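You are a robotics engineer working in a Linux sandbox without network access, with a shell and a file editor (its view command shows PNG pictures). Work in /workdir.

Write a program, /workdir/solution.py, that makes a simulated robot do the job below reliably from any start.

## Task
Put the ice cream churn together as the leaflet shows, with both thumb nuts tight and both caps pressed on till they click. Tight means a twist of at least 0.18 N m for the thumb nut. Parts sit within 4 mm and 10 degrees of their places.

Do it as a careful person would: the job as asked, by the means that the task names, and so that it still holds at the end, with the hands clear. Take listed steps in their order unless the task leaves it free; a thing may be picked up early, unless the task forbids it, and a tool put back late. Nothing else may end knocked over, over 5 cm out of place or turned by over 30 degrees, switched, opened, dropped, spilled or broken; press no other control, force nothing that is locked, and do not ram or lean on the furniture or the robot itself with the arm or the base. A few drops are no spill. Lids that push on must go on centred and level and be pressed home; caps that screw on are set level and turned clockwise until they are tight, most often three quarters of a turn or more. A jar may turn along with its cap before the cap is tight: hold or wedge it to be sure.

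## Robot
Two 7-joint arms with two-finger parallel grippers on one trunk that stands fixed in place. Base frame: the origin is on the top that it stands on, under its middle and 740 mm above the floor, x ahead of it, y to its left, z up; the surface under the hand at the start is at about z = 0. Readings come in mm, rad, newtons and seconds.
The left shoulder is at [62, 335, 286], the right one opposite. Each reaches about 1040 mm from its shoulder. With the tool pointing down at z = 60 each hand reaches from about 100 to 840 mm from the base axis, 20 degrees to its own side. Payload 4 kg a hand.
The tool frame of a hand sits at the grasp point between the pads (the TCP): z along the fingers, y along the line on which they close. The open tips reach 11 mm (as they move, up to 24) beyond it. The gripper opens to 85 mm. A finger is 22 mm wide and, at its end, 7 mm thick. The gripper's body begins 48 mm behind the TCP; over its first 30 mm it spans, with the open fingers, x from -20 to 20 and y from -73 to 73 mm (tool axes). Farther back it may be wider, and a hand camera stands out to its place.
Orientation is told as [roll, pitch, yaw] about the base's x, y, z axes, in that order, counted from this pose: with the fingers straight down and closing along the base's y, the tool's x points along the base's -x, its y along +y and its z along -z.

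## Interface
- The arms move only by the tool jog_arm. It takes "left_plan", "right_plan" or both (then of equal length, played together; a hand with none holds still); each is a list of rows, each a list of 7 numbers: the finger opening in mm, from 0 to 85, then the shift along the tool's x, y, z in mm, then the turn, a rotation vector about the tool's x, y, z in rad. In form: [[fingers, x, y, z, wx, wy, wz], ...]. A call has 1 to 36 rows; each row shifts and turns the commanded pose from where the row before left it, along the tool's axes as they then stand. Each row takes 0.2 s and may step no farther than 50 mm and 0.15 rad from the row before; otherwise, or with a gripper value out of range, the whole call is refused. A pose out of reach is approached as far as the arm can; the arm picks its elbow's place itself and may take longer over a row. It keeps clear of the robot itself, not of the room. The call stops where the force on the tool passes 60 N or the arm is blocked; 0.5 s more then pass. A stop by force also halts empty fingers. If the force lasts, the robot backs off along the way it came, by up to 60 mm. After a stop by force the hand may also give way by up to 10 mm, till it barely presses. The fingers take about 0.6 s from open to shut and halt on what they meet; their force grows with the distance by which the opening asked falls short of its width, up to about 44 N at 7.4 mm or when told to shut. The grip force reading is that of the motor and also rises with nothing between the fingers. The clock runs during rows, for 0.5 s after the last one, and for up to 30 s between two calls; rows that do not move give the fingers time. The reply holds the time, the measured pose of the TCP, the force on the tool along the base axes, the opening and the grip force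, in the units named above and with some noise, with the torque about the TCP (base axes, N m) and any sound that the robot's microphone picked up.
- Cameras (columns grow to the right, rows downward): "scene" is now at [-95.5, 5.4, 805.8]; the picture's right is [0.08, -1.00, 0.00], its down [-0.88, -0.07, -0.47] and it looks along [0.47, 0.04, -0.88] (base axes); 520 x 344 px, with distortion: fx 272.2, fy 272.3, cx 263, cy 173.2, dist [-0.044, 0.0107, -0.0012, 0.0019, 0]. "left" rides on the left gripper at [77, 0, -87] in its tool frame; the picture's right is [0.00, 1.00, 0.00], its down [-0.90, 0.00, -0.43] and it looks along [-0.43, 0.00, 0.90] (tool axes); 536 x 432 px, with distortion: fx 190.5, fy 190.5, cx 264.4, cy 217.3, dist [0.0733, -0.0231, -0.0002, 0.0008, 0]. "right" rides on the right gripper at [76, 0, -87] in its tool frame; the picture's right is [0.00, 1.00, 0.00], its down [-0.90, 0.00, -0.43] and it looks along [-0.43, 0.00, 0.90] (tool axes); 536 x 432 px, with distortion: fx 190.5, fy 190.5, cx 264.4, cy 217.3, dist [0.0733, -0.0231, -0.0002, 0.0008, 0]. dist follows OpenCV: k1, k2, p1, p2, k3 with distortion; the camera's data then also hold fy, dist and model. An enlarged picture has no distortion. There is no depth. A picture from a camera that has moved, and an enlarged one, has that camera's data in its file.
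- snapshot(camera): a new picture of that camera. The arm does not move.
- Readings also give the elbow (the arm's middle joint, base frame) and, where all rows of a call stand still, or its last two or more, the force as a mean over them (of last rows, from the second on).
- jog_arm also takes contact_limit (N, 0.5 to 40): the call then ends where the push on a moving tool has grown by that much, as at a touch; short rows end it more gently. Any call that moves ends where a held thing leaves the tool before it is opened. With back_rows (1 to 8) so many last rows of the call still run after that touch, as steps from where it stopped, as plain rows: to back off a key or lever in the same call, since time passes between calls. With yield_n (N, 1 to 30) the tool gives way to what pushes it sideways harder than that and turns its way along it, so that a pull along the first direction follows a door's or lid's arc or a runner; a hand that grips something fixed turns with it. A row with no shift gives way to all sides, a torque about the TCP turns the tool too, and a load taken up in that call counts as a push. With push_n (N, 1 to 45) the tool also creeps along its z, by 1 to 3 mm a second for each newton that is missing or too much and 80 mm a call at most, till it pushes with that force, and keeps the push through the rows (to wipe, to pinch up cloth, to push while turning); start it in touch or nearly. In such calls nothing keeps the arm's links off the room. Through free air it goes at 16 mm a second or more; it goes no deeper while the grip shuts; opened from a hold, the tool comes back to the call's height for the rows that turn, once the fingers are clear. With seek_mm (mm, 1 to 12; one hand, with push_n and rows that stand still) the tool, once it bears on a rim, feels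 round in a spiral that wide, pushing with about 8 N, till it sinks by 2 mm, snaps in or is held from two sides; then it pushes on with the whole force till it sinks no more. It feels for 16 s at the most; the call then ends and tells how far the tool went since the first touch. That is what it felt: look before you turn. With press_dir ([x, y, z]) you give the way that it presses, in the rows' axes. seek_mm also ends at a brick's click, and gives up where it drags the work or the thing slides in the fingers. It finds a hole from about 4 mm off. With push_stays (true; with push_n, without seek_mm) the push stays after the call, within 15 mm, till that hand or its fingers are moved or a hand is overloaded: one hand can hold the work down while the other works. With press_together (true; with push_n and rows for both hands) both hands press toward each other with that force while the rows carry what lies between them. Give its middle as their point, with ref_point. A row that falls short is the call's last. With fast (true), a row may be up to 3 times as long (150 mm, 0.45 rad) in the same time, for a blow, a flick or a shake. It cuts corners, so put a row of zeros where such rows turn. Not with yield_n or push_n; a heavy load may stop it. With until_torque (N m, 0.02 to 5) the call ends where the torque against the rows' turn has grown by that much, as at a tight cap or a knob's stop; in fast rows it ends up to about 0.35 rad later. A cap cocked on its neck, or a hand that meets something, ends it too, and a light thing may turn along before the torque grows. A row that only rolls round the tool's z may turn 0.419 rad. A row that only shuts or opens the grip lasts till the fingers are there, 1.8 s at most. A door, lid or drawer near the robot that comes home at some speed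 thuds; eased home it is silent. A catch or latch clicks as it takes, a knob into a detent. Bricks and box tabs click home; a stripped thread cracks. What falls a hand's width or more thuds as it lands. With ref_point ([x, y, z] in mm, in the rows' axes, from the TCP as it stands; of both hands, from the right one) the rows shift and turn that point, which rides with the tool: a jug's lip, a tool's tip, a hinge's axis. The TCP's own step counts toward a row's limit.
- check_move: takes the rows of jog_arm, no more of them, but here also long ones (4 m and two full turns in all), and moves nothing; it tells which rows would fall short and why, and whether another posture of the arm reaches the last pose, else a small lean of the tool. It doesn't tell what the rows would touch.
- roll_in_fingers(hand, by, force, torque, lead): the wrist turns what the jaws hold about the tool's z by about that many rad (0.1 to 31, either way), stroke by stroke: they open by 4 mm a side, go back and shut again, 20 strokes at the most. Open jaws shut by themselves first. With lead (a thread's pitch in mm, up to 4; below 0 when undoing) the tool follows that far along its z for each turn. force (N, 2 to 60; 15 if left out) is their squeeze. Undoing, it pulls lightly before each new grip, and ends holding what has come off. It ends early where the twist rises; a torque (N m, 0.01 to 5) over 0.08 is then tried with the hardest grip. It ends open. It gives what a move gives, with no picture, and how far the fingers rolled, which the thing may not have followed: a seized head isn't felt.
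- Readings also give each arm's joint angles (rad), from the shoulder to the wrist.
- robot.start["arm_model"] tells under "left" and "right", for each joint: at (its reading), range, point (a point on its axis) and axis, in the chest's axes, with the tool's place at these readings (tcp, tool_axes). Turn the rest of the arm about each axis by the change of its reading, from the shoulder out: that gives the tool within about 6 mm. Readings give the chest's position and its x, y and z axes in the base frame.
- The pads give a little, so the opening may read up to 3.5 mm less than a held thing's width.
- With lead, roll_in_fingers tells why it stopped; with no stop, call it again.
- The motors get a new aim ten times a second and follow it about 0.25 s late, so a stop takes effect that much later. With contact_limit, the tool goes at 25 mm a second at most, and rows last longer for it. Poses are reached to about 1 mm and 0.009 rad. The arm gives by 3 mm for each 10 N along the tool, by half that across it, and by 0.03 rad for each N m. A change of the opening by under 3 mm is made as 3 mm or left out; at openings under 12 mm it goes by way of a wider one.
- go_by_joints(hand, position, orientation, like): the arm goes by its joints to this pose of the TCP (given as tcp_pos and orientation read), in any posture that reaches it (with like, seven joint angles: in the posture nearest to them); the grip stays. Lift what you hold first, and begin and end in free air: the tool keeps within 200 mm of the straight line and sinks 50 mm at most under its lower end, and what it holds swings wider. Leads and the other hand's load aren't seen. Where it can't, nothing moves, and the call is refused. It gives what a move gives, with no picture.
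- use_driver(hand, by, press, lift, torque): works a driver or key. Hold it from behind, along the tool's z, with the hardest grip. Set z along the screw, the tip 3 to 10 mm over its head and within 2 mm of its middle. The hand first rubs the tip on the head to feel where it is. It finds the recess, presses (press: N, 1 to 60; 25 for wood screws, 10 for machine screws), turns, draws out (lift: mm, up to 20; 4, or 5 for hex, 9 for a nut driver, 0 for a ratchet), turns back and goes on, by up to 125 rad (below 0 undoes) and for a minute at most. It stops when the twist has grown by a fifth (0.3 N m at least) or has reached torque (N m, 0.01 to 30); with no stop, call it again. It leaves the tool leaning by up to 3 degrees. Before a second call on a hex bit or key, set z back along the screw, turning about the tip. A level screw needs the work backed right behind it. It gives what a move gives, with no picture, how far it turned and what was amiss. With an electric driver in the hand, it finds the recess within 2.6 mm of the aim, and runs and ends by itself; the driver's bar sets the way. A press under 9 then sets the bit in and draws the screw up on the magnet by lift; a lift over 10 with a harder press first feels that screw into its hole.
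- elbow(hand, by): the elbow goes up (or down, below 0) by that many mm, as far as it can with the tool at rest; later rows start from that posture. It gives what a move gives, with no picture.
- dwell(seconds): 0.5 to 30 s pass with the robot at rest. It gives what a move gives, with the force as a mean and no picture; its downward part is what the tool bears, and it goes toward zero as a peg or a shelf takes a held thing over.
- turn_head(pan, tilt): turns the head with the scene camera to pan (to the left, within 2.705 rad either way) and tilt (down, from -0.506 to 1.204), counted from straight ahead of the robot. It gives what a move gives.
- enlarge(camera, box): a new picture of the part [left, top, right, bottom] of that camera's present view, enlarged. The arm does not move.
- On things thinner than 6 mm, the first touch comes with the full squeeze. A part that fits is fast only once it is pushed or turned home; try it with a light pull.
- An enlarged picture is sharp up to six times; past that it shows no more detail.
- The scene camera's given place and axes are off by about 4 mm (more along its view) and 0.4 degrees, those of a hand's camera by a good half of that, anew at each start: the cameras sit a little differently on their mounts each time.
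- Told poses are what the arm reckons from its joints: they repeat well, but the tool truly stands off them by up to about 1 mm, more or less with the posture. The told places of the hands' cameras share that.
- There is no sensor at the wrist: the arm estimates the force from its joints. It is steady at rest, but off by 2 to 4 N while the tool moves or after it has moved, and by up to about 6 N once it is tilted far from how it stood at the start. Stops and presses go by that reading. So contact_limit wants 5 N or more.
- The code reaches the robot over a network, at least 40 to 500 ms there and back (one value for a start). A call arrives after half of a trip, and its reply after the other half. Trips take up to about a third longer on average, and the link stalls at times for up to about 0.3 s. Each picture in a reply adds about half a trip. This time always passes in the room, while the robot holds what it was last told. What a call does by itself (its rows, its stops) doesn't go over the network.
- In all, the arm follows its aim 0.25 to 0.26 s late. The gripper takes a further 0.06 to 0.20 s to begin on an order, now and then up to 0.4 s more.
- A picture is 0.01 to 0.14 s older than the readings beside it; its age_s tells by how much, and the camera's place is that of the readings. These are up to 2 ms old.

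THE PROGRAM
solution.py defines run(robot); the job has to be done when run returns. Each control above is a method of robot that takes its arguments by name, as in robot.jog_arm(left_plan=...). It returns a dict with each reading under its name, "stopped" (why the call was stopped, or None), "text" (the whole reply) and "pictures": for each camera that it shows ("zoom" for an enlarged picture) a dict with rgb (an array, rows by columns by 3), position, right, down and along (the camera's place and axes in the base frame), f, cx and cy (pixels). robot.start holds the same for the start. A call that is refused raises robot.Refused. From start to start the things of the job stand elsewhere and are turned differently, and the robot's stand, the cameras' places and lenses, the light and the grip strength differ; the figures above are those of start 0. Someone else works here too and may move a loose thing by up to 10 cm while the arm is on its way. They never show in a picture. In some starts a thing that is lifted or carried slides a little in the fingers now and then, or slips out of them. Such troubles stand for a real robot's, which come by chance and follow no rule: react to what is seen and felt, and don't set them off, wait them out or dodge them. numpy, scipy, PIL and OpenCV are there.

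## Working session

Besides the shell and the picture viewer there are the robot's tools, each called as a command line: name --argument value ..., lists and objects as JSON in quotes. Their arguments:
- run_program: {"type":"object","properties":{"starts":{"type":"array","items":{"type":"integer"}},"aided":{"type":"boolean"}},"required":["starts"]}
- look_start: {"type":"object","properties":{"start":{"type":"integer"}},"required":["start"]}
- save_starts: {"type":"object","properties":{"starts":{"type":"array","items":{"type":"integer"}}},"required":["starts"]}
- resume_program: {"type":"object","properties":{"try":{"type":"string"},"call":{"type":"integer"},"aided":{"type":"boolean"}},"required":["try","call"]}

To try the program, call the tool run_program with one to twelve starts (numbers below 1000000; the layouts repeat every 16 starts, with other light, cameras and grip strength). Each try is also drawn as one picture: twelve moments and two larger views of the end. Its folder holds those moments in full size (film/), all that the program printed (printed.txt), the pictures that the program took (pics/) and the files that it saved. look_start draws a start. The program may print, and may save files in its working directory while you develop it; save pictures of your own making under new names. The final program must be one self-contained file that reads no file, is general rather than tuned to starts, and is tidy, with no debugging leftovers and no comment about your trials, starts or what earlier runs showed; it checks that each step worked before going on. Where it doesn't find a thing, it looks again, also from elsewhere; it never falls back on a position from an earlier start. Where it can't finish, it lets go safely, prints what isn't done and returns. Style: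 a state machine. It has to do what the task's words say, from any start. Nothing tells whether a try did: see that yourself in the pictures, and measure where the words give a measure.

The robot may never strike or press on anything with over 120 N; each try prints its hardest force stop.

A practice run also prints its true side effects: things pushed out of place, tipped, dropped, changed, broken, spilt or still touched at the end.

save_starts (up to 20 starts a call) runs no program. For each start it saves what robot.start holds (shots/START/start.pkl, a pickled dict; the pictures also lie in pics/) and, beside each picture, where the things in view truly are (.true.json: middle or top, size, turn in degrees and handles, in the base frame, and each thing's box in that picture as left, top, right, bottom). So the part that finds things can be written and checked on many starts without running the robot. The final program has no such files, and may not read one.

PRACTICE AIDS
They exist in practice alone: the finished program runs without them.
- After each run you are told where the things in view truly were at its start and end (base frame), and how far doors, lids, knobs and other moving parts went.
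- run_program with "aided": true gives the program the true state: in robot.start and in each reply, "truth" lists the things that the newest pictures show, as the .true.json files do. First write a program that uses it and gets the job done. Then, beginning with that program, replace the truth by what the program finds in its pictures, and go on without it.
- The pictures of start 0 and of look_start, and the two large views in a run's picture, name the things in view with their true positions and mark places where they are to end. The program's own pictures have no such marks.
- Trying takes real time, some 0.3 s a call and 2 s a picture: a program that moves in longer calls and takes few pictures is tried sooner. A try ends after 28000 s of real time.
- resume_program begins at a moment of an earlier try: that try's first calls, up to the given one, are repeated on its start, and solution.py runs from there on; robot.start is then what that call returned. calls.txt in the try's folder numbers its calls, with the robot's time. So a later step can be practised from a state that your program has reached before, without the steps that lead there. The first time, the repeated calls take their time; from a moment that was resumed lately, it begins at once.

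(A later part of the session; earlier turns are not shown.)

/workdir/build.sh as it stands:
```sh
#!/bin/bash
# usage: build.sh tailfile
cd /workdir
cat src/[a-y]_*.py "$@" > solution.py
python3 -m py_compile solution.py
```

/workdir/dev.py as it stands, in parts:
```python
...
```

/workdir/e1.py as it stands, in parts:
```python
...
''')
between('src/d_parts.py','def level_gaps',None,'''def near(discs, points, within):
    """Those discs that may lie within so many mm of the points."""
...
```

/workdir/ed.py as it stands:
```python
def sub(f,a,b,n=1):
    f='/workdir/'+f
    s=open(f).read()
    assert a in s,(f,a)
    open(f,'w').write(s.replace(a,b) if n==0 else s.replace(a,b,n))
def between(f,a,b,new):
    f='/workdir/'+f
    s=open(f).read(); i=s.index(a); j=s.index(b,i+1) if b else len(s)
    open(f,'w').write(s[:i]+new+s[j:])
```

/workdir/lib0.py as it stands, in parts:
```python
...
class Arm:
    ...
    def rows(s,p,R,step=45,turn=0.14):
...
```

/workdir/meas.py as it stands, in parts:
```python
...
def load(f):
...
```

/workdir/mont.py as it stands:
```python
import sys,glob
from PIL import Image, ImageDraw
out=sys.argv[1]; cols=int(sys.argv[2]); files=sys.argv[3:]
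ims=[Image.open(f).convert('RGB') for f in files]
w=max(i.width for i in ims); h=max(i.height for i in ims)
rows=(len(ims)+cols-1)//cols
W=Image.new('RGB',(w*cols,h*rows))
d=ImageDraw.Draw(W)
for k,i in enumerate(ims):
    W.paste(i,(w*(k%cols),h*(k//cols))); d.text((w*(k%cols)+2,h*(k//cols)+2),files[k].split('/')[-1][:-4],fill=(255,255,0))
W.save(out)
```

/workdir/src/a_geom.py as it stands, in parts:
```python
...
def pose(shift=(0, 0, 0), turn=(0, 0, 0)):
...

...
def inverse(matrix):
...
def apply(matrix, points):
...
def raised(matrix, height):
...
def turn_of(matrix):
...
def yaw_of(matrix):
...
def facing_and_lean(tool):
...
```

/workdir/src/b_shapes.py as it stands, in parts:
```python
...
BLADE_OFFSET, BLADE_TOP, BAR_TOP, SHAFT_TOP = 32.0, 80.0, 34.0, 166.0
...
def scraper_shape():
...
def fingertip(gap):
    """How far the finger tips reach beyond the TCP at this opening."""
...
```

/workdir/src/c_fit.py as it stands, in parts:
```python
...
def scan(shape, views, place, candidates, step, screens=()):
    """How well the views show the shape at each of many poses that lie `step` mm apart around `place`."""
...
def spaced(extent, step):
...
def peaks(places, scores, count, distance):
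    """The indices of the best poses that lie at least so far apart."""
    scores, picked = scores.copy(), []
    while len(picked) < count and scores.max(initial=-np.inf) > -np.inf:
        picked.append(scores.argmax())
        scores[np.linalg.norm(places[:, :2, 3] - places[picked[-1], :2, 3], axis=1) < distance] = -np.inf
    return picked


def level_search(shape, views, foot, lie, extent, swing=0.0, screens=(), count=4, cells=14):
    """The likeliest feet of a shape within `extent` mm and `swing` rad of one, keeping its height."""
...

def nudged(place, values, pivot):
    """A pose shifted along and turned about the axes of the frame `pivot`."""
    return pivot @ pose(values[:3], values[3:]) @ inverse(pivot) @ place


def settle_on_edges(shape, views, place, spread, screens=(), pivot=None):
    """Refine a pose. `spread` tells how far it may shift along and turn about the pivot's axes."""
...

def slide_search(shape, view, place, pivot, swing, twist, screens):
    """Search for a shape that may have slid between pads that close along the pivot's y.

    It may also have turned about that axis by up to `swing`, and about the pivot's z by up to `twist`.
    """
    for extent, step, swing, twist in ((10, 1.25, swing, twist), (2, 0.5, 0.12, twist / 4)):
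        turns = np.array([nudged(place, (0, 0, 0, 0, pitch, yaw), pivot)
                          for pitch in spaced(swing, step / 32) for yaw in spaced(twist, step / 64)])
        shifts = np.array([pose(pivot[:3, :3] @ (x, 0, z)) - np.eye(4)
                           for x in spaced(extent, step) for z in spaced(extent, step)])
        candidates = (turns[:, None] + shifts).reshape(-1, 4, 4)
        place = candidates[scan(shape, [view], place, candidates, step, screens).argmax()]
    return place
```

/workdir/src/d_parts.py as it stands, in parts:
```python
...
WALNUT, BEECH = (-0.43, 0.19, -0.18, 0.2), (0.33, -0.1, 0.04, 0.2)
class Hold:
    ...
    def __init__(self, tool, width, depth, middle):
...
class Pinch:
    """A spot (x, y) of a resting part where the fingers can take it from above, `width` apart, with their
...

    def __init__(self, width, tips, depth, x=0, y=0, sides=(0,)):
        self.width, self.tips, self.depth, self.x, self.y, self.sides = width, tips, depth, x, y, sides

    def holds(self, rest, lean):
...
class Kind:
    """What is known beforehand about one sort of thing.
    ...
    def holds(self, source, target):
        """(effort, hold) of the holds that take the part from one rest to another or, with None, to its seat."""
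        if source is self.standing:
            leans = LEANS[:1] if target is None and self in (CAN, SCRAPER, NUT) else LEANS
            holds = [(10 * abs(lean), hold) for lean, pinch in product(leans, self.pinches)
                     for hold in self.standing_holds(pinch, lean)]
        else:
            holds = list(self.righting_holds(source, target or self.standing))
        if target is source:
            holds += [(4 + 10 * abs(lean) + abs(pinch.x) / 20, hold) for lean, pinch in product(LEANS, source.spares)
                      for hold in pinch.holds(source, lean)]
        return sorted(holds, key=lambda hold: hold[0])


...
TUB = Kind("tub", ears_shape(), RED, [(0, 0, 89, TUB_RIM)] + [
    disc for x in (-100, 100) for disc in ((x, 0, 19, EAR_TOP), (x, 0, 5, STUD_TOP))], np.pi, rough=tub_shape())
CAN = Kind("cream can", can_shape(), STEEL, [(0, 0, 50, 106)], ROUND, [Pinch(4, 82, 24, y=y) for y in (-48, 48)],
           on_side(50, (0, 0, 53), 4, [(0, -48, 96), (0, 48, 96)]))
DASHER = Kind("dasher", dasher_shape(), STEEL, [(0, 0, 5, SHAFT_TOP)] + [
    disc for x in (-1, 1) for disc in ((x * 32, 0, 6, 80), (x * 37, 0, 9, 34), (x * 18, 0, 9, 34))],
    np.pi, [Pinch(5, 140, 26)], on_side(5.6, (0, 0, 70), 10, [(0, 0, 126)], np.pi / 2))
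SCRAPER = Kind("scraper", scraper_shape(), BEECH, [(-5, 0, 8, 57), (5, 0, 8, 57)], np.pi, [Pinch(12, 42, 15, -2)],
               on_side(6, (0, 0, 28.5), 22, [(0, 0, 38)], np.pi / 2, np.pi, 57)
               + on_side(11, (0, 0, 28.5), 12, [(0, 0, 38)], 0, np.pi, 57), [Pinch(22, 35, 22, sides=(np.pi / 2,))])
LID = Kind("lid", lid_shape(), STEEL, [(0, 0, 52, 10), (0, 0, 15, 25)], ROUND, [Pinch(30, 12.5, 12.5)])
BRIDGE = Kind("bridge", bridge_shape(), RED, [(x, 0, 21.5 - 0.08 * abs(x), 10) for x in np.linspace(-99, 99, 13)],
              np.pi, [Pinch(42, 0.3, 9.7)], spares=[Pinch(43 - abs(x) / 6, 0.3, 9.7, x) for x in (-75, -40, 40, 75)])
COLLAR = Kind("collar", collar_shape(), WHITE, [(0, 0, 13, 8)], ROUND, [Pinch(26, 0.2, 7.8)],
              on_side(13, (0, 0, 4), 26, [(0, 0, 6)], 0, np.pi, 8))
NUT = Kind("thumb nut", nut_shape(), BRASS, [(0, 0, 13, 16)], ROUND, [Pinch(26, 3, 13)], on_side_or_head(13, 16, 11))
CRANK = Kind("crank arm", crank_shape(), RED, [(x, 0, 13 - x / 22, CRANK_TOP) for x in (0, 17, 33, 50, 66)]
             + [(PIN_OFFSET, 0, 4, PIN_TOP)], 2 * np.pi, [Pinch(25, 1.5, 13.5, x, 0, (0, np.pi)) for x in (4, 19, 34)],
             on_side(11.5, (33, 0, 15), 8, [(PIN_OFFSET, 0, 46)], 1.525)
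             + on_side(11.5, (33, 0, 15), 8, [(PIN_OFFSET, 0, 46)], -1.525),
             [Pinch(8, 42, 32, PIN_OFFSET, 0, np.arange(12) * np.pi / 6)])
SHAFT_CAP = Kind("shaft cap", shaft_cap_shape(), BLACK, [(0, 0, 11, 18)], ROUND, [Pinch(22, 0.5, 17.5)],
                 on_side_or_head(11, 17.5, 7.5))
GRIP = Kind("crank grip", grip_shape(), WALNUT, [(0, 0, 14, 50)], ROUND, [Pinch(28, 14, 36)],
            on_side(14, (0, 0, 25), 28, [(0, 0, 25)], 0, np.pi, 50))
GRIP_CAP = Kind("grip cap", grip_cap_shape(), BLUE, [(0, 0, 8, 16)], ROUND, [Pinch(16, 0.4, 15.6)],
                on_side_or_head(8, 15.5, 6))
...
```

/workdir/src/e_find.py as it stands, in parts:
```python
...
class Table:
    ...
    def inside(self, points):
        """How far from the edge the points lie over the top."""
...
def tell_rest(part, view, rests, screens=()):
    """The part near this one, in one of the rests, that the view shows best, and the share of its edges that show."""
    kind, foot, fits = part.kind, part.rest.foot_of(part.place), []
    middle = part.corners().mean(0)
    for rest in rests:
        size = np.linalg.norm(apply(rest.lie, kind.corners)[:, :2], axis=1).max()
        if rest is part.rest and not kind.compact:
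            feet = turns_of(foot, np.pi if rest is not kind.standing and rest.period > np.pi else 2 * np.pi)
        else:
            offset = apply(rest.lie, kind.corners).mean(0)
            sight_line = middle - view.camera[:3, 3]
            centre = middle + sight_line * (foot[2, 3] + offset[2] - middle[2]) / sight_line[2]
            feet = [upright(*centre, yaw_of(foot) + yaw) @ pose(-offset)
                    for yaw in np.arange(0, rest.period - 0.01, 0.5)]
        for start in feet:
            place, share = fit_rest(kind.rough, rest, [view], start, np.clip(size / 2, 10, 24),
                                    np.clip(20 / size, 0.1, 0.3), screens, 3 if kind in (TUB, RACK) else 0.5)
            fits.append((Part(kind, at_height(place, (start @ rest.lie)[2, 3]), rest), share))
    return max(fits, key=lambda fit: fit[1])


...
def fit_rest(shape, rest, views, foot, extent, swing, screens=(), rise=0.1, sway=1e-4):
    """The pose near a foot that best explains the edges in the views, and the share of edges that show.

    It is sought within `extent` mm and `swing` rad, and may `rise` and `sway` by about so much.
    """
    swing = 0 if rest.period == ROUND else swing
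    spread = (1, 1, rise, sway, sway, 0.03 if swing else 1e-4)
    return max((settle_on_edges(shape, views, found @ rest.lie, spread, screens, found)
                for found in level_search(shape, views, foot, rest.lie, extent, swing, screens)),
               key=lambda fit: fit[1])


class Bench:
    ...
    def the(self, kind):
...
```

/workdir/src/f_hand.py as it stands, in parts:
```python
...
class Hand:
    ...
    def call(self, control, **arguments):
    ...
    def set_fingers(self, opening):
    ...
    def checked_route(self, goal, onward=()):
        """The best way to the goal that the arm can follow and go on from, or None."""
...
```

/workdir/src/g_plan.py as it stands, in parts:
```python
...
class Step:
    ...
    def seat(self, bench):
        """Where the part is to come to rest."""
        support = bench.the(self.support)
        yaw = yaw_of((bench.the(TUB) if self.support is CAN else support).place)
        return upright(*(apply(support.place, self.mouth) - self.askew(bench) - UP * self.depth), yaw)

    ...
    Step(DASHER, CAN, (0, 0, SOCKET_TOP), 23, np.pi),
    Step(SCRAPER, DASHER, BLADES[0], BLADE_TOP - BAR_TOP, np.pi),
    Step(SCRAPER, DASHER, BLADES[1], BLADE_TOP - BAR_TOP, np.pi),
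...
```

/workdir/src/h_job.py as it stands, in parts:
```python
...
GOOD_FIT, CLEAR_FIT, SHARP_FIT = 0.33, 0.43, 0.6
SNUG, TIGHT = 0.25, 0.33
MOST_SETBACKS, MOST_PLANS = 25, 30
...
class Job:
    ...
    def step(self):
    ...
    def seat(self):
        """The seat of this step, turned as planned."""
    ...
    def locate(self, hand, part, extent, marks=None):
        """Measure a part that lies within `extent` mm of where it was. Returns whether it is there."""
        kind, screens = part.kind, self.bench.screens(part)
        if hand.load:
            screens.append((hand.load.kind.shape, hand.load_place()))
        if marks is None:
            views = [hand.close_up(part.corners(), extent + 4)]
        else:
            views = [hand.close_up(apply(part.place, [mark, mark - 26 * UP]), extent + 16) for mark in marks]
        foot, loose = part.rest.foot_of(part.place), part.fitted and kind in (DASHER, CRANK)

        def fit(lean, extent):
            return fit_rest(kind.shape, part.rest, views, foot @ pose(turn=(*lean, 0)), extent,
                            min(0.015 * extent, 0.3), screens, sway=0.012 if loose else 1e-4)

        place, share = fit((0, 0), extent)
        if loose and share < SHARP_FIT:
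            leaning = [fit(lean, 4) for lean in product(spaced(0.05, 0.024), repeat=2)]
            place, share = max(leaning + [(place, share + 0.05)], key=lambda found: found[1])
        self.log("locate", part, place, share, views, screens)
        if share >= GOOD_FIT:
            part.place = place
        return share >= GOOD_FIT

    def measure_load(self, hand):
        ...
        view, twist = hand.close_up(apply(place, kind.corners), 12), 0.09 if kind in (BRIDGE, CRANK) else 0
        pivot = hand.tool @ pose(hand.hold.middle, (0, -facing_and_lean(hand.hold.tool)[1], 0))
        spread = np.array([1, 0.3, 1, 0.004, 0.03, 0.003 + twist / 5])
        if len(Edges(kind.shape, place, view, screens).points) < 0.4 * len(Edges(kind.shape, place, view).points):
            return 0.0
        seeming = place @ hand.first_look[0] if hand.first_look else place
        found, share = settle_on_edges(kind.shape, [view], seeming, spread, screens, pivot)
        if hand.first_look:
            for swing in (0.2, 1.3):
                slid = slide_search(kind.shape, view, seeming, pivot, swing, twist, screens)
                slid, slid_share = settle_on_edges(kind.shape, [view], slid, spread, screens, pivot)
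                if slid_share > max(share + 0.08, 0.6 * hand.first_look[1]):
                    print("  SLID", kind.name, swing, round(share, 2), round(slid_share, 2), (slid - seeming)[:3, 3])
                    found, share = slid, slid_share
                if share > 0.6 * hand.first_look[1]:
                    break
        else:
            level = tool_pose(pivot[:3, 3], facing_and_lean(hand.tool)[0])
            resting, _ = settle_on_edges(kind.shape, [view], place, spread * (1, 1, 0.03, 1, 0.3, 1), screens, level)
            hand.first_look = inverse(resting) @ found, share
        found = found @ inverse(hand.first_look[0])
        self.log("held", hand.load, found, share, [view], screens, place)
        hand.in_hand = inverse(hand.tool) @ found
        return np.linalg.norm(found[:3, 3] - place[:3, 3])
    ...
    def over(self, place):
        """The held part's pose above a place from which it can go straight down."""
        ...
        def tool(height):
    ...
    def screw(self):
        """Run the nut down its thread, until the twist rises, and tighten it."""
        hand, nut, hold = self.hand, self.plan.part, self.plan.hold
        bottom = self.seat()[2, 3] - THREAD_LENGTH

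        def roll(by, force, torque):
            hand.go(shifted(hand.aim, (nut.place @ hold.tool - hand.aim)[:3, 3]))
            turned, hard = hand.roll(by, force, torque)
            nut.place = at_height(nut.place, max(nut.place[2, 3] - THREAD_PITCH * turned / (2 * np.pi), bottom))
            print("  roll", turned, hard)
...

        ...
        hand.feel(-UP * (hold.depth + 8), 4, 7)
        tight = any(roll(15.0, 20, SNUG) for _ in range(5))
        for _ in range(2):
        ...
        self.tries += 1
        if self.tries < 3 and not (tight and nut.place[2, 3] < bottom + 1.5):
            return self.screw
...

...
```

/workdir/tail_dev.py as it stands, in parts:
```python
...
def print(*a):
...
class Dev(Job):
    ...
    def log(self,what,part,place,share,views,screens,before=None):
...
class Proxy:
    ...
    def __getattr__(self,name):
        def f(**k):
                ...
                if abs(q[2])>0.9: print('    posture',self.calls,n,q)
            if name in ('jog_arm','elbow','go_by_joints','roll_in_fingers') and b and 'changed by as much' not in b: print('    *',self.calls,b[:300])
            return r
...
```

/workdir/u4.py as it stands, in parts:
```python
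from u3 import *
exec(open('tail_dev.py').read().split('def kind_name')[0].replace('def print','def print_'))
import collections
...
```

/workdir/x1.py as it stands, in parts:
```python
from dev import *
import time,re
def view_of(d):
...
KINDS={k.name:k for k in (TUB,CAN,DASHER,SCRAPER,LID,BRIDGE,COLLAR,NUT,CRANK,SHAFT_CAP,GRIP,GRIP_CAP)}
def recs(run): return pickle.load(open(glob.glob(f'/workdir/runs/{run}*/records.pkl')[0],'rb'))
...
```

```bash
cd /workdir && grep -n -E "scraper|down|locate dasher" runs/041_start37/log.txt | cut -c1-200 | sed -n 1,50p; grep -h -B1 "  down" runs/04[01]*/log.txt | grep -E "  down .* [0-9]{2}\.[0-9 ]*\] force" | grep -v "30\.\|27\.[56]"
```

```text
30:  down 6 off seat [-0.4  0.4  0.2] force [-0.8  1.4 -2.3]
33:[8] locate dasher 0.68 at [ 164.6 -251.1    0. ] -89.9 moved [ 6.6 -4.4  0. ] [ 0.  -0.  -0.3] | true-mine [ 0.4  1.1 -0. ] yaw 90.0 tilt 0 z [0.0, 167.0]
35:[9] locate dasher 0.7 at [ 164.6 -250.8    0. ] -89.9 moved [-0.3 -0.   0. ] [ 0. -0. -0.] | true-mine [ 0.4  0.8 -0. ] yaw 90.0 tilt 0 z [0.0, 167.0]
36:[10] locate dasher 0.61 at [ 163.9 -250.5    0. ] -89.4 moved [-0.2 -0.7  0. ] [0.  0.  0.5] | true-mine [ 1.1  0.5 -0. ] yaw 90.0 tilt 0 z [0.0, 167.0]
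42:  down 6 off seat [-0.5 -0.4  0.4] force [-0.9 -0.1  1.3]
44:PLAN scraper left effort 7.3 rest 0 polar [ -1.22 614.96  88.54  -0.35  -0.  ] spot None call 207 t 284.5
45:[16] locate scraper 0.6 at [ 269.6 -250.8   22. ] -89.0 moved [ 6.9 -4.4 -0. ] [-0.   0.   0.7] | true-mine [0.4 0.8 0.5] yaw 90.0 tilt 0 z [22.0, 79.0]
46:PLAN scraper left effort 7.5 rest 0 polar [ -1.13 637.88  88.54  -0.44  -0.  ] spot None call 211 t 290.4
47:[17] locate scraper 0.67 at [ 329.6 -250.7   22. ] -89.5 moved [ 7.2 -4.4 -0. ] [0.  0.  0.1] | true-mine [0.4 0.7 0.5] yaw 90.0 tilt 0 z [22.0, 79.0]
48:PLAN scraper left effort 8.9 rest 0 polar [ -1.14 642.58  88.53  -0.42  -0.  ] spot None call 215 t 293.8
49:[18] locate scraper 0.65 at [ 329.5 -250.7   22. ] -89.4 moved [-0.1 -0.1 -0. ] [0.  0.  0.1] | true-mine [0.5 0.7 0.5] yaw 90.0 tilt 0 z [22.0, 79.0]
50:[19] locate scraper 0.6 at [ 329.6 -250.6   21.9] -90.0 moved [-0.  0. -0.] [ 0.   0.  -0.5] | true-mine [0.4 0.6 0.6] yaw 90.0 tilt 0 z [22.0, 79.0]
52:[20] held scraper 0.57 at [ 329.5 -250.7   21.9] -90.0 moved [ 0.1 -0.2  0. ] [ 0.3 -0.1 -0. ] | true-mine [0.6 0.8 0.6] yaw 90.0 tilt 0 z [22.0, 79.0]
53:[21] locate dasher 0.76 at [223.3 106.3  15.9] -23.1 moved [ 0.4  0.5 -0. ] [ 0.3 -0.3 -0.1] | true-mine [-0.7  0.9  0.1] yaw 157.0 tilt 0 z [16.0, 183.0]
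54:[22] held scraper 0.64 at [237.3 137.4 143.2] -22.8 moved [-0.1  0.  -0. ] [0.2 0.1 0. ] | true-mine [-0.3  0.9  0.3] yaw 157.0 tilt 0 z [144.0, 201.0]
55:[23] held scraper 0.67 at [252.8  93.5 106.8] -23.3 moved [ 0.7 -0.   0.7] [ 0.1 -0.3  0. ] | true-mine [-0.7  1.5 -0.3] yaw 157.0 tilt 0 z [106.0, 163.0]
56:  down 6 off seat [-0.9 -0.3  1.4] force [-0.1 -0.5  1.3]
57:[24] seated scraper 0.84 at [252.7  94.3  51.1] -23.5 moved [-0.2  0.5  1.2] [ 1.1 -0.2 -0.4] | true-mine [-1.4  1.2 -1.6] yaw 157.0 tilt 0 z [50.0, 107.0]
58:PLAN scraper left effort 8.9 rest 0 polar [ -1.23 619.98  88.54  -0.32  -0.  ] spot None call 250 t 349.9
59:[25] locate scraper 0.68 at [ 269.7 -250.5   22. ] -89.3 moved [-0.2  0.1 -0. ] [ 0.   0.  -0.3] | true-mine [0.3 0.5 0.5] yaw 90.0 tilt 0 z [22.0, 79.0]
60:[26] locate scraper 0.51 at [ 269.3 -251.    22. ] -89.7 moved [ 0.5 -0.3 -0. ] [ 0.   0.  -0.4] | true-mine [0.7 1.  0.5] yaw 90.0 tilt 0 z [22.0, 79.0]
62:[27] held scraper 0.53 at [ 269.3 -250.8   22. ] -89.6 moved [-0.2 -0.3 -0. ] [ 0.2  0.  -0. ] | true-mine [0.8 0.9 0.5] yaw 90.0 tilt 0 z [22.0, 79.0]
63:[28] locate dasher 0.73 at [222.3 106.6  15.9] -23.1 moved [-1.1 -0.1  0. ] [ 0.   0.3 -0.1] | true-mine [-0.   0.8  0.1] yaw 157.0 tilt 0 z [16.0, 183.0]
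64:[29] held scraper 0.65 at [187.6 181.4 141.7] -23.2 moved [0.1 0.  0.1] [ 0.2 -0.1  0. ] | true-mine [-0.4  0.6 -0.2] yaw 157.0 tilt 0 z [142.0, 199.0]
65:[30] held scraper 0.69 at [193.2 118.5 106.5] -23.1 moved [0.9 0.  0.4] [ 0.2 -0.7  0.1] | true-mine [-0.7  1.4 -0. ] yaw 157.0 tilt 0 z [106.0, 164.0]
66:  down 6 off seat [-1.  -0.2 26.1] force [-1.2 -0.7  1.9]
67:  down 12 off seat [-0.9 -0.3 26.1] force [-0.7  0.4  1.4]
68:  down 20 off seat [-1.  -0.1 26. ] force [-0.1  0.3  1.5]
69:The scraper did not go in.
70:[31] locate dasher 0.75 at [222.4 106.4  15.9] -24.9 moved [ 0.2 -0.2  0. ] [-0.1  0.1 -1.8] | true-mine [-0.3  1.   0.1] yaw 156.0 tilt 0 z [16.0, 183.0]
71:[32] held scraper 0.65 at [186.6 181.8 141.3] -23.2 moved [-0.7  0.   0.3] [-0.  1.  0.] | true-mine [-1.   1.4 -0.8] yaw 157.0 tilt 1 z [141.0, 198.0]
72:[33] held scraper 0.71 at [194.1 118.8 105.5] -24.8 moved [ 0.9 -0.  -0.1] [ 0.  -1.2  0.1] | true-mine [-0.6  1.7 -0. ] yaw 155.0 tilt 1 z [105.0, 162.0]
73:  down 6 off seat [-0.2 -0.4 25.8] force [-0.4  0.3  1.8]
74:  down 12 off seat [ 0.4 -0.   0.1] force [-0.1  0.4  2.3]
75:[34] seated scraper 0.58 at [195.1 119.1  69.5] -25.3 moved [ 1.8  0.1 19.6] [ 0.6  0.1 -0.4] | true-mine [ -2.    2.1 -19. ] yaw 155.0 tilt 0 z [50.0, 107.0]
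76:[35] seated scraper 0.6 at [193.3 119.8  49.9] -25.3 moved [-0.1 -0.1 -0. ] [ 0.1  0.1 -0.4] | true-mine [-0.3  1.2  0.6] yaw 155.0 tilt 0 z [50.0, 107.0]
84:[40] locate dasher 0.66 at [222.4 106.   15.9] -24.6 moved [ 0.1 -0.3  0. ] [-0.1 -0.2  0.3] | true-mine [-0.2  1.1  0.1] yaw 154.0 tilt 0 z [16.0, 183.0]
88:  down 6 off seat [-0.1 -1.5  0.3] force [-0.8  0.2  1.3]
101:  down 6 off seat [-0.7  0.7 -0.2] force [-0.7 -1.4 -0.4]
110:[56] locate dasher 0.65 at [221.8 106.5  15.9] -24.9 moved [-0.8  0.2  0. ] [ 0.1  0.  -0.3] | true-mine [0.3 0.7 0.1] yaw 154.0 tilt 0 z [16.0, 183.0]
114:  down 6 off seat [ 0.4 -1.2  2.9] force [-0.8 -1.5  0.8]
126:  down 6 off seat [ 0.1  0.6 -0.1] force [-0.3 -0.3  0.1]
148:  down 6 off seat [ 0.1 -0.5  0.4] force [-0.8 -0.4  0.4]
167:[80] locate dasher 0.66 at [221.6 106.4  15.9] -26.7 moved [-0.1 -0.2  0. ] [-0.   0.1 -1.7] | true-mine [0.2 0.8 0.1] yaw 154.0 tilt 0 z [16.0, 183.0]
170:  down 6 off seat [-0.2 -0.6 -0.4] force [-1.5 -0.8  1.3]
179:[88] locate dasher 0.63 at [221.8 106.4  15.9] -27.7 moved [0.1 0.  0. ] [-0.  -0.2 -1. ] | true-mine [0.3 0.7 0.1] yaw 154.0 tilt 0 z [16.0, 183.0]
182:  down 6 off seat [ 0.4 -0.5 -0.2] force [-0.2  0.2  1.7]
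197:  down 6 off seat [-0.8  1.1 -0.2] force [-0.3 -0.1  1.8]
209:  down 6 off seat [0.2 0.3 0.8] force [0.1 0.  0.4]
  down 6 off seat [-0.1  0.5 26. ] force [-0.9 -1.3  0.9]
  down 6 off seat [ 0.3 -1.3 44.9] force [-0.5 -0.1 -0.2]
  down 12 off seat [ 1.1 -0.5 44.6] force [0.1 1.4 0.1]
  down 6 off seat [-0.6  2.1 45.1] force [-1.1 -0.2  2.5]
  down 6 off seat [-0.3  0.2 28.7] force [1.  1.6 0.4]
  down 12 off seat [-0.8  0.4 27. ] force [-0.2  0.6 -0.5]
  down 6 off seat [-1.  -0.2 26.1] force [-1.2 -0.7  1.9]
  down 12 off seat [-0.9 -0.3 26.1] force [-0.7  0.4  1.4]
  down 20 off seat [-1.  -0.1 26. ] force [-0.1  0.3  1.5]
  down 6 off seat [-0.2 -0.4 25.8] force [-0.4  0.3  1.8]
```

```bash
cd /workdir && python3 - <<'E'
from ed import sub,between
sub('src/g_plan.py','''        yaw = yaw_of((bench.the(TUB) if self.support is CAN else support).place)
''','''        yaw = yaw_of((bench.the(TUB) if self.support is CAN else support).place) + np.pi * (self.mouth[0] < 0)
''')
sub('src/g_plan.py','BLADE_TOP - BAR_TOP, np.pi)','BLADE_TOP - BAR_TOP, 2 * np.pi)',0)
sub('src/g_plan.py','''        """Where the part is to come to rest."""''','''        """Where the part is to come to rest, with its x pointing away from the churn's middle."""''')
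sub('src/d_parts.py','''SCRAPER = Kind("scraper", scraper_shape(), BEECH, [(-5, 0, 8, 57), (5, 0, 8, 57)], np.pi, [Pinch(12, 42, 15, -2)],
''','''SCRAPER = Kind("scraper", scraper_shape(), BEECH, [(-5, 0, 8, 57), (5, 0, 8, 57)], np.pi,
               [Pinch(12, 42, 15, -3, sides=(0, np.pi))],
''')
sub('tail_dev.py',"and 'changed by as much' not in b:","and ('changed by as much' not in b or 'heard' in b):")
E
python3 mont.py m.png 3 runs/041_start35/fit101.jpg runs/041_start35/fit103.jpg runs/041_start35/fit104.jpg runs/041_start37/fit085.jpg runs/041_start37/fit087.jpg runs/041_start37/fit089.jpg; grep -E "^\[(8[5-9]|90)\]" runs/041_start37/log.txt | cut -c1-190;  grep -E "^\[10[1-5]\]" runs/041_start35/log.txt | cut -c1-190
```

```text
[85] locate shaft cap 0.6 at [299.7 446.9  -0. ] 30.0 moved [-0.3 -0.  -0. ] [0. 0. 0.] | true-mine [-0.7  0.1  0. ] yaw -135.0 tilt 0 z [0.0, 18.0]
[86] locate shaft cap 0.54 at [300.2 447.1  -0.1] 30.0 moved [ 0.5 -0.  -0.1] [0. 0. 0.] | true-mine [-1.2 -0.1  0.1] yaw -135.0 tilt 0 z [0.0, 18.0]
[87] held shaft cap 0.17 at [300.  447.1  -0.1] 30.3 moved [-0.1 -0.3 -0. ] [ 0.1 -0.1  0. ] | true-mine [-1.  -0.   0.1] yaw -135.0 tilt 0 z [0.0, 18.0]
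[88] locate dasher 0.63 at [221.8 106.4  15.9] -27.7 moved [0.1 0.  0. ] [-0.  -0.2 -1. ] | true-mine [0.3 0.7 0.1] yaw 154.0 tilt 0 z [16.0, 183.0]
[89] held shaft cap 0.45 at [205.1 132.3 201.2] -56.4 moved [-0.7 -0.3 -0.8] [-0.   0.6 -0. ] | true-mine [0.8 0.8 0.8] yaw 138.0 tilt 0 z [202.0, 220.0]
[90] held shaft cap 0.47 at [221.7 106.1 191.5] -57.5 moved [-0.1  0.  -0.1] [-0.   0.1 -0. ] | true-mine [0.3 0.9 1.5] yaw 137.0 tilt 1 z [192.0, 211.0]
[101] held crank grip 0.88 at [576.1 367.5   0. ] 0.1 moved [-0.3 -0.1  0. ] [-0.1  0.2 -0. ] | true-mine [-0.2  0.6 -0. ] yaw -103.0 tilt 0 z [0.0, 50.0]
[102] locate crank arm 0.66 at [240.9 136.1 156. ] 129.2 moved [ 0.4 -0.2  0. ] [0.1 1.7 0.5] | true-mine [-0.3 -0.3 -0.1] yaw 129.0 tilt 2 z [154.0, 231.0]
[103] held crank grip 0.09 at [180.1 210.6 249.1] -51.2 moved [-0.6 -0.   0.6] [0. 1. 0.] | true-mine [ 0.6 -0.3  2.9] yaw -155.0 tilt 0 z [252.0, 302.0]
[104] held crank grip 0.09 at [197.8 188.7 239.2] -50.7 moved [ 0.  -0.   0.3] [-0.   0.2  0. ] | true-mine [ 0.1 -0.6  2.8] yaw -154.0 tilt 1 z [241.0, 292.0]
[105] seated crank grip 0.74 at [199.1 186.8 169.1] -50.8 moved [ 2.5 -0.4  0. ] [ 0.2 -1.3  0. ] | true-mine [ 0.3 -0.1 -0.1] yaw -154.0 tilt 2 z [169.0, 220.0]
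```

View /workdir/m.png

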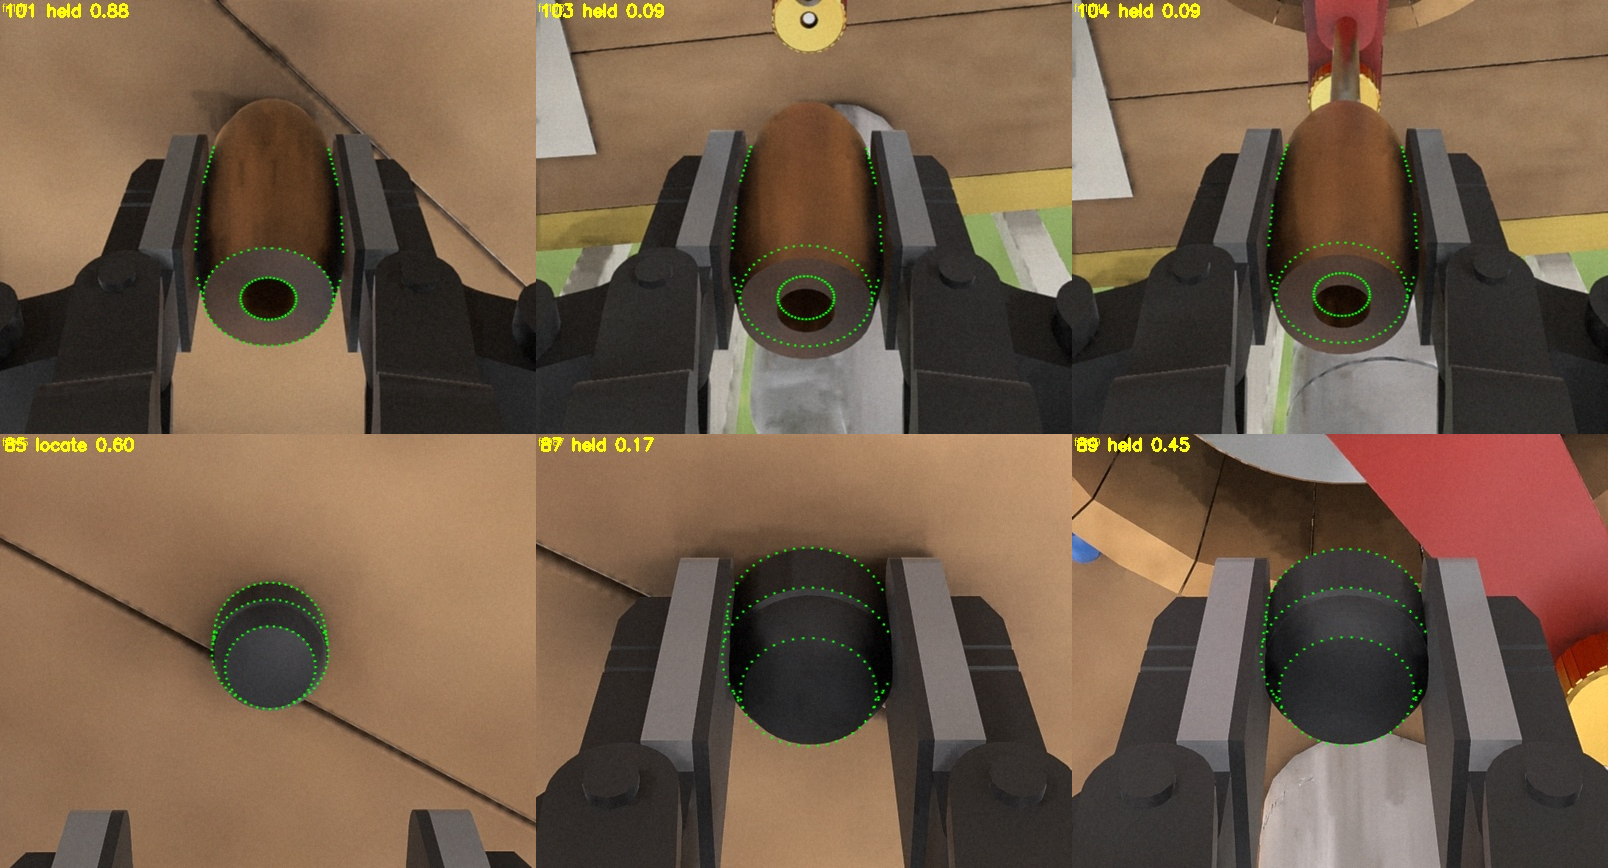

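```bash
cd /workdir && cat > x4.py <<'E'
from x1 import *
for r in recs('041_start35'):
    n,what,name,place,share,vd,before,scr=r
    if n not in (103,104): continue
    v=view_of(vd); screens=[(KINDS[k].rough,p) for k,p in scr]
    hold=GRIP.holds(GRIP.standing,None)[0][1]
    pivot=v.tool@pose(hold.middle); spread=(1,.3,1,.004,.03,.003)
    for swing in (0,.2,1.3):
        s=slide_search(GRIP.shape,v,before,pivot,swing,0,screens)
        s2,sh=settle_on_edges(GRIP.shape,[v],s,spread,screens,pivot)
        print(n,swing,round(sh,2),(inverse(before)@s)[:3,3].round(1),np.degrees(turn_of(inverse(before)@s)).round(1),'->',(inverse(before)@s2)[:3,3].round(1),np.degrees(turn_of(inverse(before)@s2)).round(1), scan(GRIP.shape,[v],before,np.array([s,s2]),.5,screens))
    s2,sh=settle_on_edges(GRIP.shape,[v],raised(before,3),spread,screens,pivot); print('  true start',round(sh,2),(inverse(before)@s2)[:3,3].round(1),np.degrees(turn_of(inverse(before)@s2)).round(1),scan(GRIP.shape,[v],before,np.array([s2]),.5,screens))
E
python3 x4.py
```

```text
103 0 0.87 [ 0.5 -0.   3.5] [ 0. -0.  0.] -> [ 0.2 -0.   3.4] [0.  0.3 0. ] [55.014 55.395]
103 0.2 0.24 [-12.5   0.   -1.5] [-0.   8.1  0. ] -> [-10.4   0.   -1.5] [0.  6.1 0. ] [31.905 35.128]
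103 1.3 0.24 [-12.5   0.   -1.5] [-0.   8.1  0. ] -> [-10.4   0.   -1.5] [0.  6.1 0. ] [31.905 35.128]
  true start 0.87 [ 0.1 -0.   3.4] [0.  0.3 0. ] [55.387]
104 0 0.86 [ 1.6 -0.   2.7] [ 0.  -1.8 -0. ] -> [ 0.9 -0.   2.8] [ 0.  -0.9 -0. ] [54.36  55.598]
104 0.2 0.33 [-9.9  0.  -1.8] [-0.   5.8  0. ] -> [-7.6 -0.1 -1.4] [-0.   3.9  0. ] [36.862 40.85 ]
104 1.3 0.33 [-9.9  0.  -1.8] [-0.   5.8  0. ] -> [-7.6 -0.1 -1.4] [-0.   3.9  0. ] [36.862 40.85 ]
  true start 0.86 [ 0.8 -0.   2.8] [ 0.  -0.8 -0. ] [55.57]
```

```bash
cd /workdir && python3 - <<'E'
from ed import sub,between
between('src/c_fit.py','def slide_search',None,'''def slide_search(shape, view, place, pivot, swing, twist, screens, extent=10, step=1.25, count=4):
    """The likeliest poses of a shape that may have slid between pads that close along the pivot's y.

    It may also have turned about that axis by up to `swing`, and about the pivot's z by up to `twist`.
    """
    turns = np.array([nudged(place, (0, 0, 0, 0, pitch, yaw), pivot)
                      for pitch in spaced(swing, step / 32) for yaw in spaced(twist, step / 64)])
    shifts = np.array([pose(pivot[:3, :3] @ (x, 0, z)) - np.eye(4) for x, z in product(spaced(extent, step), repeat=2)])
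    places = (turns[:, None] + shifts).reshape(-1, 4, 4)
    places = places[peaks(places, scan(shape, [view], place, places, step, screens), count, 3 * step)]
    if count == 1:
        return list(places)
    return [slide_search(shape, view, place, pivot, 0.12, twist / 4, screens, 2, 0.5, 1)[0] for place in places]


''')
sub('src/c_fit.py','np.linalg.norm(places[:, :2, 3] - places[picked[-1], :2, 3], axis=1)','np.linalg.norm(places[:, :3, 3] - places[picked[-1], :3, 3], axis=1)')
sub('src/h_job.py','''            for swing in (0.2, 1.3):
                slid = slide_search(kind.shape, view, seeming, pivot, swing, twist, screens)
                slid, slid_share = settle_on_edges(kind.shape, [view], slid, spread, screens, pivot)
''','''            for swing in (0, 0.2, 1.3):
                slid, slid_share = clearest(
                    settle_on_edges(kind.shape, [view], start, spread, screens, pivot)
                    for start in slide_search(kind.shape, view, seeming, pivot, swing, twist, screens))
''')
sub('src/h_job.py','''                if share > 0.6 * hand.first_look[1]:
                    break''','''                if swing and share > 0.6 * hand.first_look[1]:
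                    break''')
sub('src/c_fit.py','def nudged(','''def clearest(fits):
    """Of (pose, share) pairs, the one with the greatest share."""
    return max(fits, key=lambda fit: fit[1])


def nudged(''')
sub('src/h_job.py','max(leaning + [(place, share + 0.05)], key=lambda found: found[1])','clearest(leaning + [(place, share + 0.05)])')
sub('src/e_find.py','    return max(fits, key=lambda fit: fit[1])','    return clearest(fits)')
sub('src/e_find.py','''    return max((settle_on_edges(shape, views, found @ rest.lie, spread, screens, found)
                for found in level_search(shape, views, foot, rest.lie, extent, swing, screens)),
               key=lambda fit: fit[1])''','''    return clearest(settle_on_edges(shape, views, found @ rest.lie, spread, screens, found)
                    for found in level_search(shape, views, foot, rest.lie, extent, swing, screens))''')
E
cat > x5.py <<'E'
"""replay measure_load's search on all recorded held views"""
from x1 import *
from multiprocessing import Pool
def one(d):
    out=[]; first=None; firsts=set(); prev=''
    err={}
    for l in open(d+'/log.txt'):
        m=re.match(r'\[(\d+)\] held.*true-mine \[(.*?)\]',l)
        if m:
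            err[int(m[1])]=np.array([float(x) for x in m[2].split()])
            if prev.startswith('gap'): firsts.add(int(m[1]))
        prev=l
    for n,what,name,place,share,vd,before,scr in pickle.load(open(d+'/records.pkl','rb')):
        if what!='held' or n not in err: continue
        if n in firsts: first=share; continue
        kind=KINDS[name]; v=view_of(vd); screens=[(KINDS[k].rough,p) for k,p in scr]; twist=.09*(kind in(BRIDGE,CRANK))
        tip=fingertip(v.gap); pivot=v.tool@pose((0,0,tip-kind.pinches[0].depth/2),(0,-facing_and_lean(inverse(before)@v.tool)[1],0))
        spread=np.array([1,.3,1,.004,.03,.003+twist/5]); t=time.time()
        found,sh=settle_on_edges(kind.shape,[v],before,spread,screens,pivot); took=None
        for swing in (0,.2,1.3):
            s,ss=clearest(settle_on_edges(kind.shape,[v],st,spread,screens,pivot) for st in slide_search(kind.shape,v,before,pivot,swing,twist,screens))
            if ss>max(sh+.08,.6*first): found,sh,took=s,ss,swing
            if swing and sh>.6*first: break
        e=err[n]-(found-place)[:3,3]
        if took is not None or sh<.6*first or np.hypot(*e[:2])>2.5: out.append(f'{d[5:]} {n} {name} first {first:.2f} was {share:.2f} now {sh:.2f} swing {took} err {err[n]} -> {e.round(1)} t {time.time()-t:.1f}')
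    return out
if __name__=='__main__':
    with Pool(2) as P:
        for o in P.imap(one,sorted(sum((glob.glob('runs/'+p+'*') for p in sys.argv[1:]),[]))): print('\n'.join(o))
E
sed -i 's/^import time,re/import time,re,sys/' x1.py; OMP_NUM_THREADS=1 python3 x5.py 038 039 040 041 | grep -v '^$' | grep -v "040_start37 [67]"
```

```text
038_start19 15 dasher first 0.72 was 0.63 now 0.64 swing 0 err [-0.4  0.4 -1.7] -> [-0.4  0.4 -1.7] t 0.3
038_start19 25 scraper first 0.51 was 0.49 now 0.58 swing 0 err [ 0.7 -1.1  2.9] -> [-0.9  1.   1.4] t 0.4
038_start19 26 scraper first 0.51 was 0.51 now 0.58 swing 0.2 err [ 0.6 -0.7  2.6] -> [-0.   0.1  0.7] t 0.3
038_start19 38 scraper first 0.56 was 0.00 now 0.00 swing None err [-0.4  0.5  0.1] -> [-0.3  0.5  0.3] t 0.3
038_start40 34 scraper first 0.53 was 0.30 now 0.30 swing None err [-0.7  1.1 -0.6] -> [-0.6  1.7 -0.4] t 0.3
038_start40 35 scraper first 0.53 was 0.24 now 0.24 swing None err [-0.9  0.9 -0.7] -> [-0.8  1.6 -0.5] t 0.3
038_start40 39 scraper first 0.53 was 0.39 now 0.39 swing 0 err [-0.7 -1.4 -3.7] -> [ -1.  -21.6  -0.7] t 0.3
038_start40 40 scraper first 0.53 was 0.29 now 0.29 swing None err [-0.5  0.3 -5.1] -> [-0.5 -0.6 -3.1] t 0.5
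038_start40 42 scraper first 0.53 was 0.52 now 0.56 swing 0.2 err [-0.8 -1.   1.4] -> [-0.4  0.3 -0.5] t 0.4
038_start40 51 lid first 0.57 was 0.71 now 0.72 swing 0.2 err [ 0.2 -1.3  0.6] -> [0.  0.1 0. ] t 0.4
039_start37 13 dasher first 0.66 was 0.76 now 0.74 swing 0 err [-0.1  0.4 -1.3] -> [ 0.9 -0.  -3.5] t 0.3
039_start37 35 scraper first 0.48 was 0.63 now 0.67 swing 0 err [0.4 0.3 2. ] -> [-1.6  1.  -0.8] t 0.3
039_start37 37 scraper first 0.48 was 0.35 now 0.51 swing 0.2 err [1.  0.2 1.7] -> [ 2.7 -0.2  5.5] t 0.3
039_start37 38 scraper first 0.48 was 0.28 now 0.36 swing 0.2 err [  0.2   0.1 -10.6] -> [ 0.7  0.  -5.4] t 0.3
039_start37 40 scraper first 0.48 was 0.63 now 0.67 swing 0 err [-0.6  1.  -0.2] -> [-0.4  0.9  0.5] t 0.4
039_start38 19 scraper first 0.54 was 0.69 now 0.74 swing 0 err [-0.6  0.4  1.2] -> [-0.5  0.1  2.2] t 0.4
039_start40 42 lid first 0.61 was 0.62 now 0.70 swing 0.2 err [ 0.5  0.3 -0.4] -> [0.4 0.7 0. ] t 0.4
039_start40 50 bridge first 0.81 was 0.34 now 0.81 swing 0 err [-0.6  0.  -0.8] -> [-0.6  0.1  1. ] t 1.1
040_start37 14 dasher first 0.67 was 0.66 now 0.66 swing 0 err [0.1 1.1 0.2] -> [-0.7  1.6  3.5] t 0.4
040_start37 49 lid first 0.65 was 0.68 now 0.70 swing 0 err [ 0.9 -0.   1.6] -> [0.9 0.1 1.7] t 0.4
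040_start37 57 bridge first 0.81 was 0.22 now 0.79 swing 0 err [ 1.3  0.1 -3.1] -> [-0.3  0.6  0.5] t 1.2
040_start37 58 bridge first 0.81 was 0.23 now 0.69 swing 0 err [ 1.2  0.5 -3.6] -> [-0.2  0.9  0.1] t 1.2
040_start37 59 bridge first 0.81 was 0.27 now 0.74 swing 0 err [ 1.   0.2 -3. ] -> [0.6 0.1 0.4] t 1.1
040_start42 4 cream can first 0.51 was 0.78 now 0.77 swing 0.2 err [0.5 0.9 0.1] -> [ 0.3  0.9 -0. ] t 0.3
040_start42 36 scraper first 0.64 was 0.61 now 0.59 swing None err [-0.9  2.7 -1.3] -> [-0.9  2.7 -1.1] t 0.4
040_start42 37 scraper first 0.64 was 0.61 now 0.69 swing 0.2 err [-0.8  2.1 -1. ] -> [-0.1  1.6 -0.5] t 0.4
040_start45 5 cream can first 0.70 was 0.75 now 0.83 swing 0.2 err [ 0.2  1.2 -0.2] -> [ 0.2  1.2 -0.2] t 0.3
041_start34 43 bridge first 0.90 was 0.82 now 0.89 swing 0 err [0.8 1.2 0.5] -> [ 0.6  1.3 -0.1] t 1.0
041_start34 79 shaft cap first 0.35 was 0.45 now 0.51 swing 0.2 err [1.1 1.  0.7] -> [1.9 0.4 2.2] t 0.3
041_start34 80 shaft cap first 0.35 was 0.48 now 0.50 swing 0.2 err [0.7 0.3 0.3] -> [ 1.4 -0.3  1.8] t 0.3
041_start35 5 cream can first 0.71 was 0.75 now 0.89 swing 0 err [-0.6 -0.6  0.1] -> [-0.6 -0.6  0.2] t 0.3
041_start35 6 cream can first 0.71 was 0.76 now 0.76 swing 0 err [-0.2  0.1 -0.5] -> [-0.3  0.2 -0.4] t 0.3
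041_start35 13 dasher first 0.72 was 0.72 now 0.72 swing 0 err [-0.4 -0.3 -0. ] -> [-0.6  0.   1.8] t 0.4
041_start35 79 thumb nut first 0.69 was 0.70 now 0.77 swing 0 err [ 0.2 -0.3  0.5] -> [-0.3  0.4 -0.6] t 0.4
041_start35 103 crank grip first 0.88 was 0.09 now 0.87 swing 0 err [ 0.6 -0.3  2.9] -> [ 0.3 -0.   0.3] t 0.4
041_start35 104 crank grip first 0.88 was 0.09 now 0.86 swing 0 err [ 0.1 -0.6  2.8] -> [-0.3 -0.1  0.4] t 0.3
041_start37 41 lid first 0.65 was 0.75 now 0.79 swing 0 err [-0.3  1.  -0.3] -> [ 0.8 -0.1  1.4] t 0.4
041_start37 57 collar first 0.52 was 0.51 now 0.54 swing 0 err [ 1.2 -0.2  1.1] -> [0.5 0.7 0. ] t 0.3
```

```bash
cd /workdir && python3 - <<'E'
from ed import sub,between
sub('src/h_job.py','''                if slid_share > max(share + 0.08, 0.6 * hand.first_look[1]):
''','''                shift = min(np.linalg.norm((slid - found)[:3, 3]), 25)
                if slid_share > max(share + 0.06 + shift / 100, 0.6 * hand.first_look[1]):
''')
sub('src/d_parts.py','''    def __init__(self, width, tips, depth, x=0, y=0, sides=(0,)):
        self.width, self.tips, self.depth, self.x, self.y, self.sides = width, tips, depth, x, y, sides
''','''    def __init__(self, width, tips, depth, x=0, y=0, sides=(0,), effort=0):
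        self.width, self.tips, self.depth, self.x, self.y = width, tips, depth, x, y
        self.sides, self.effort = sides, effort
''')
sub('src/d_parts.py','holds = [(10 * abs(lean), hold) for lean, pinch','holds = [(pinch.effort + 10 * abs(lean), hold) for lean, pinch')
sub('src/d_parts.py','[Pinch(12, 42, 15, -3, sides=(0, np.pi))],','[Pinch(12, 42, 15, -3), Pinch(12, 42, 15, -3, sides=(np.pi,), effort=2)],')
sub('src/h_job.py','''        tight = any(roll(15.0, 20, SNUG) for _ in range(5))''','''        tight = any(roll(15.0, 20, SNUG[self.tries]) for _ in range(5))''')
sub('src/h_job.py','SNUG, TIGHT = 0.25, 0.33','SNUG, TIGHT = (0.25, 0.22, 0.2), 0.33')
sub('src/h_job.py','if self.tries < 3 and not','if self.tries < len(SNUG) and not')
E
./build.sh tail_dev.py && python3 lint.py && OMP_NUM_THREADS=1 timeout 550 python3 sim.py 0 1 2>&1 | cut -c1-220 | sed 's/np.float64//'
```

```text
unknown attrs ['records']
unused attrs []
unused globals ['run', 'true_place']
long lines [2194, 2196, 2206, 2207, 2209, 2213, 2216, 2219, 2241] lines 2248
32/0 plans 13 worst ((9.9), 'scraper') rows 1739 cpu 5 []
33/0 plans 13 worst ((10.8), 'scraper') rows 1735 cpu 5 []
34/0 plans 13 worst ((10.8), 'scraper') rows 1756 cpu 5 []
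35/0 plans 13 worst ((11.7), 'scraper') rows 1835 cpu 5 []
36/0 plans 13 worst ((9.1), 'scraper') rows 1983 cpu 5 []
37/0 plans 14 worst ((9.3), 'scraper') rows 1843 cpu 6 []
38/0 plans 17 worst ((11.3), 'thumb nut') rows 2344 cpu 8 []
39/0 plans 13 worst ((9.2), 'scraper') rows 1795 cpu 5 []
40/0 plans 14 worst ((11.9), 'scraper') rows 2255 cpu 7 []
41/0 plans 13 worst ((10.4), 'scraper') rows 1730 cpu 5 []
42/0 plans 14 worst ((16.0), 'scraper') rows 1808 cpu 6 []
43/0 plans 13 worst ((9.3), 'scraper') rows 1696 cpu 5 []
44/0 plans 13 worst ((9.0), 'scraper') rows 1788 cpu 5 []
45/0 plans 13 worst ((11.1), 'thumb nut') rows 1772 cpu 5 []
46/0 plans 13 worst ((9.1), 'scraper') rows 1739 cpu 5 []
47/0 plans 13 worst ((8.9), 'scraper') rows 1857 cpu 5 []
```

```bash
cd /workdir && cat > tail_drop.py <<'E'

class Drop(Dev):
    """practice only: let each part fall once, to try the recovery"""
    dropped=set()
    def carry(self):
        key=len(self.steps); hand=self.hand
        if key not in self.dropped and self.step.kind in DROPS and not self.tries:
            self.dropped.add(key)
            base=raised(self.over(self.seat()),10)@inverse(hand.in_hand)
            route=hand.checked_route(base)
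            spots=[apply(t,hand.in_hand[:3,3]) for t in route]
            ok=[k for k,p in enumerate(spots[:30]) if np.linalg.norm((p-self.bench.the(TUB).place[:3,3])[:2])>175+60*(self.step.kind in(CAN,BRIDGE)) and self.bench.table.inside(p)>60 and k>1]
            if ok:
                k=int(self.rng.choice(ok)); print('Setback TEST drop',self.step.kind.name,spots[k].round())
                plan=hand.plan(route[:k+2]); rows=plan[hand.name+'_plan']
                for r in rows[k-1:]: r[0]=hand.hold.width+14.0
                hand.call('jog_arm',**plan); hand.aim=hand.tool.copy(); hand.set_fingers(0)
        return super().carry()
DROPS=(CAN,DASHER,SCRAPER,LID,BRIDGE,COLLAR,NUT,CRANK,SHAFT_CAP,GRIP,GRIP_CAP)
MOST_SETBACKS=60
def run(robot):
    job=Drop(Proxy(robot)); job.rng=np.random.default_rng(int(robot.start['pictures']['scene']['rgb'].sum()))
    try: job.run()
    finally: pickle.dump(job.records,open('records.pkl','wb'))
E
./build.sh tail_dev.py tail_drop.py && python3 lint.py
```

```text
unknown attrs ['dropped', 'records']
unused attrs []
unused globals ['run', 'true_place']
long lines [2194, 2196, 2206, 2207, 2209, 2213, 2216, 2219, 2241, 2260] lines 2272
```

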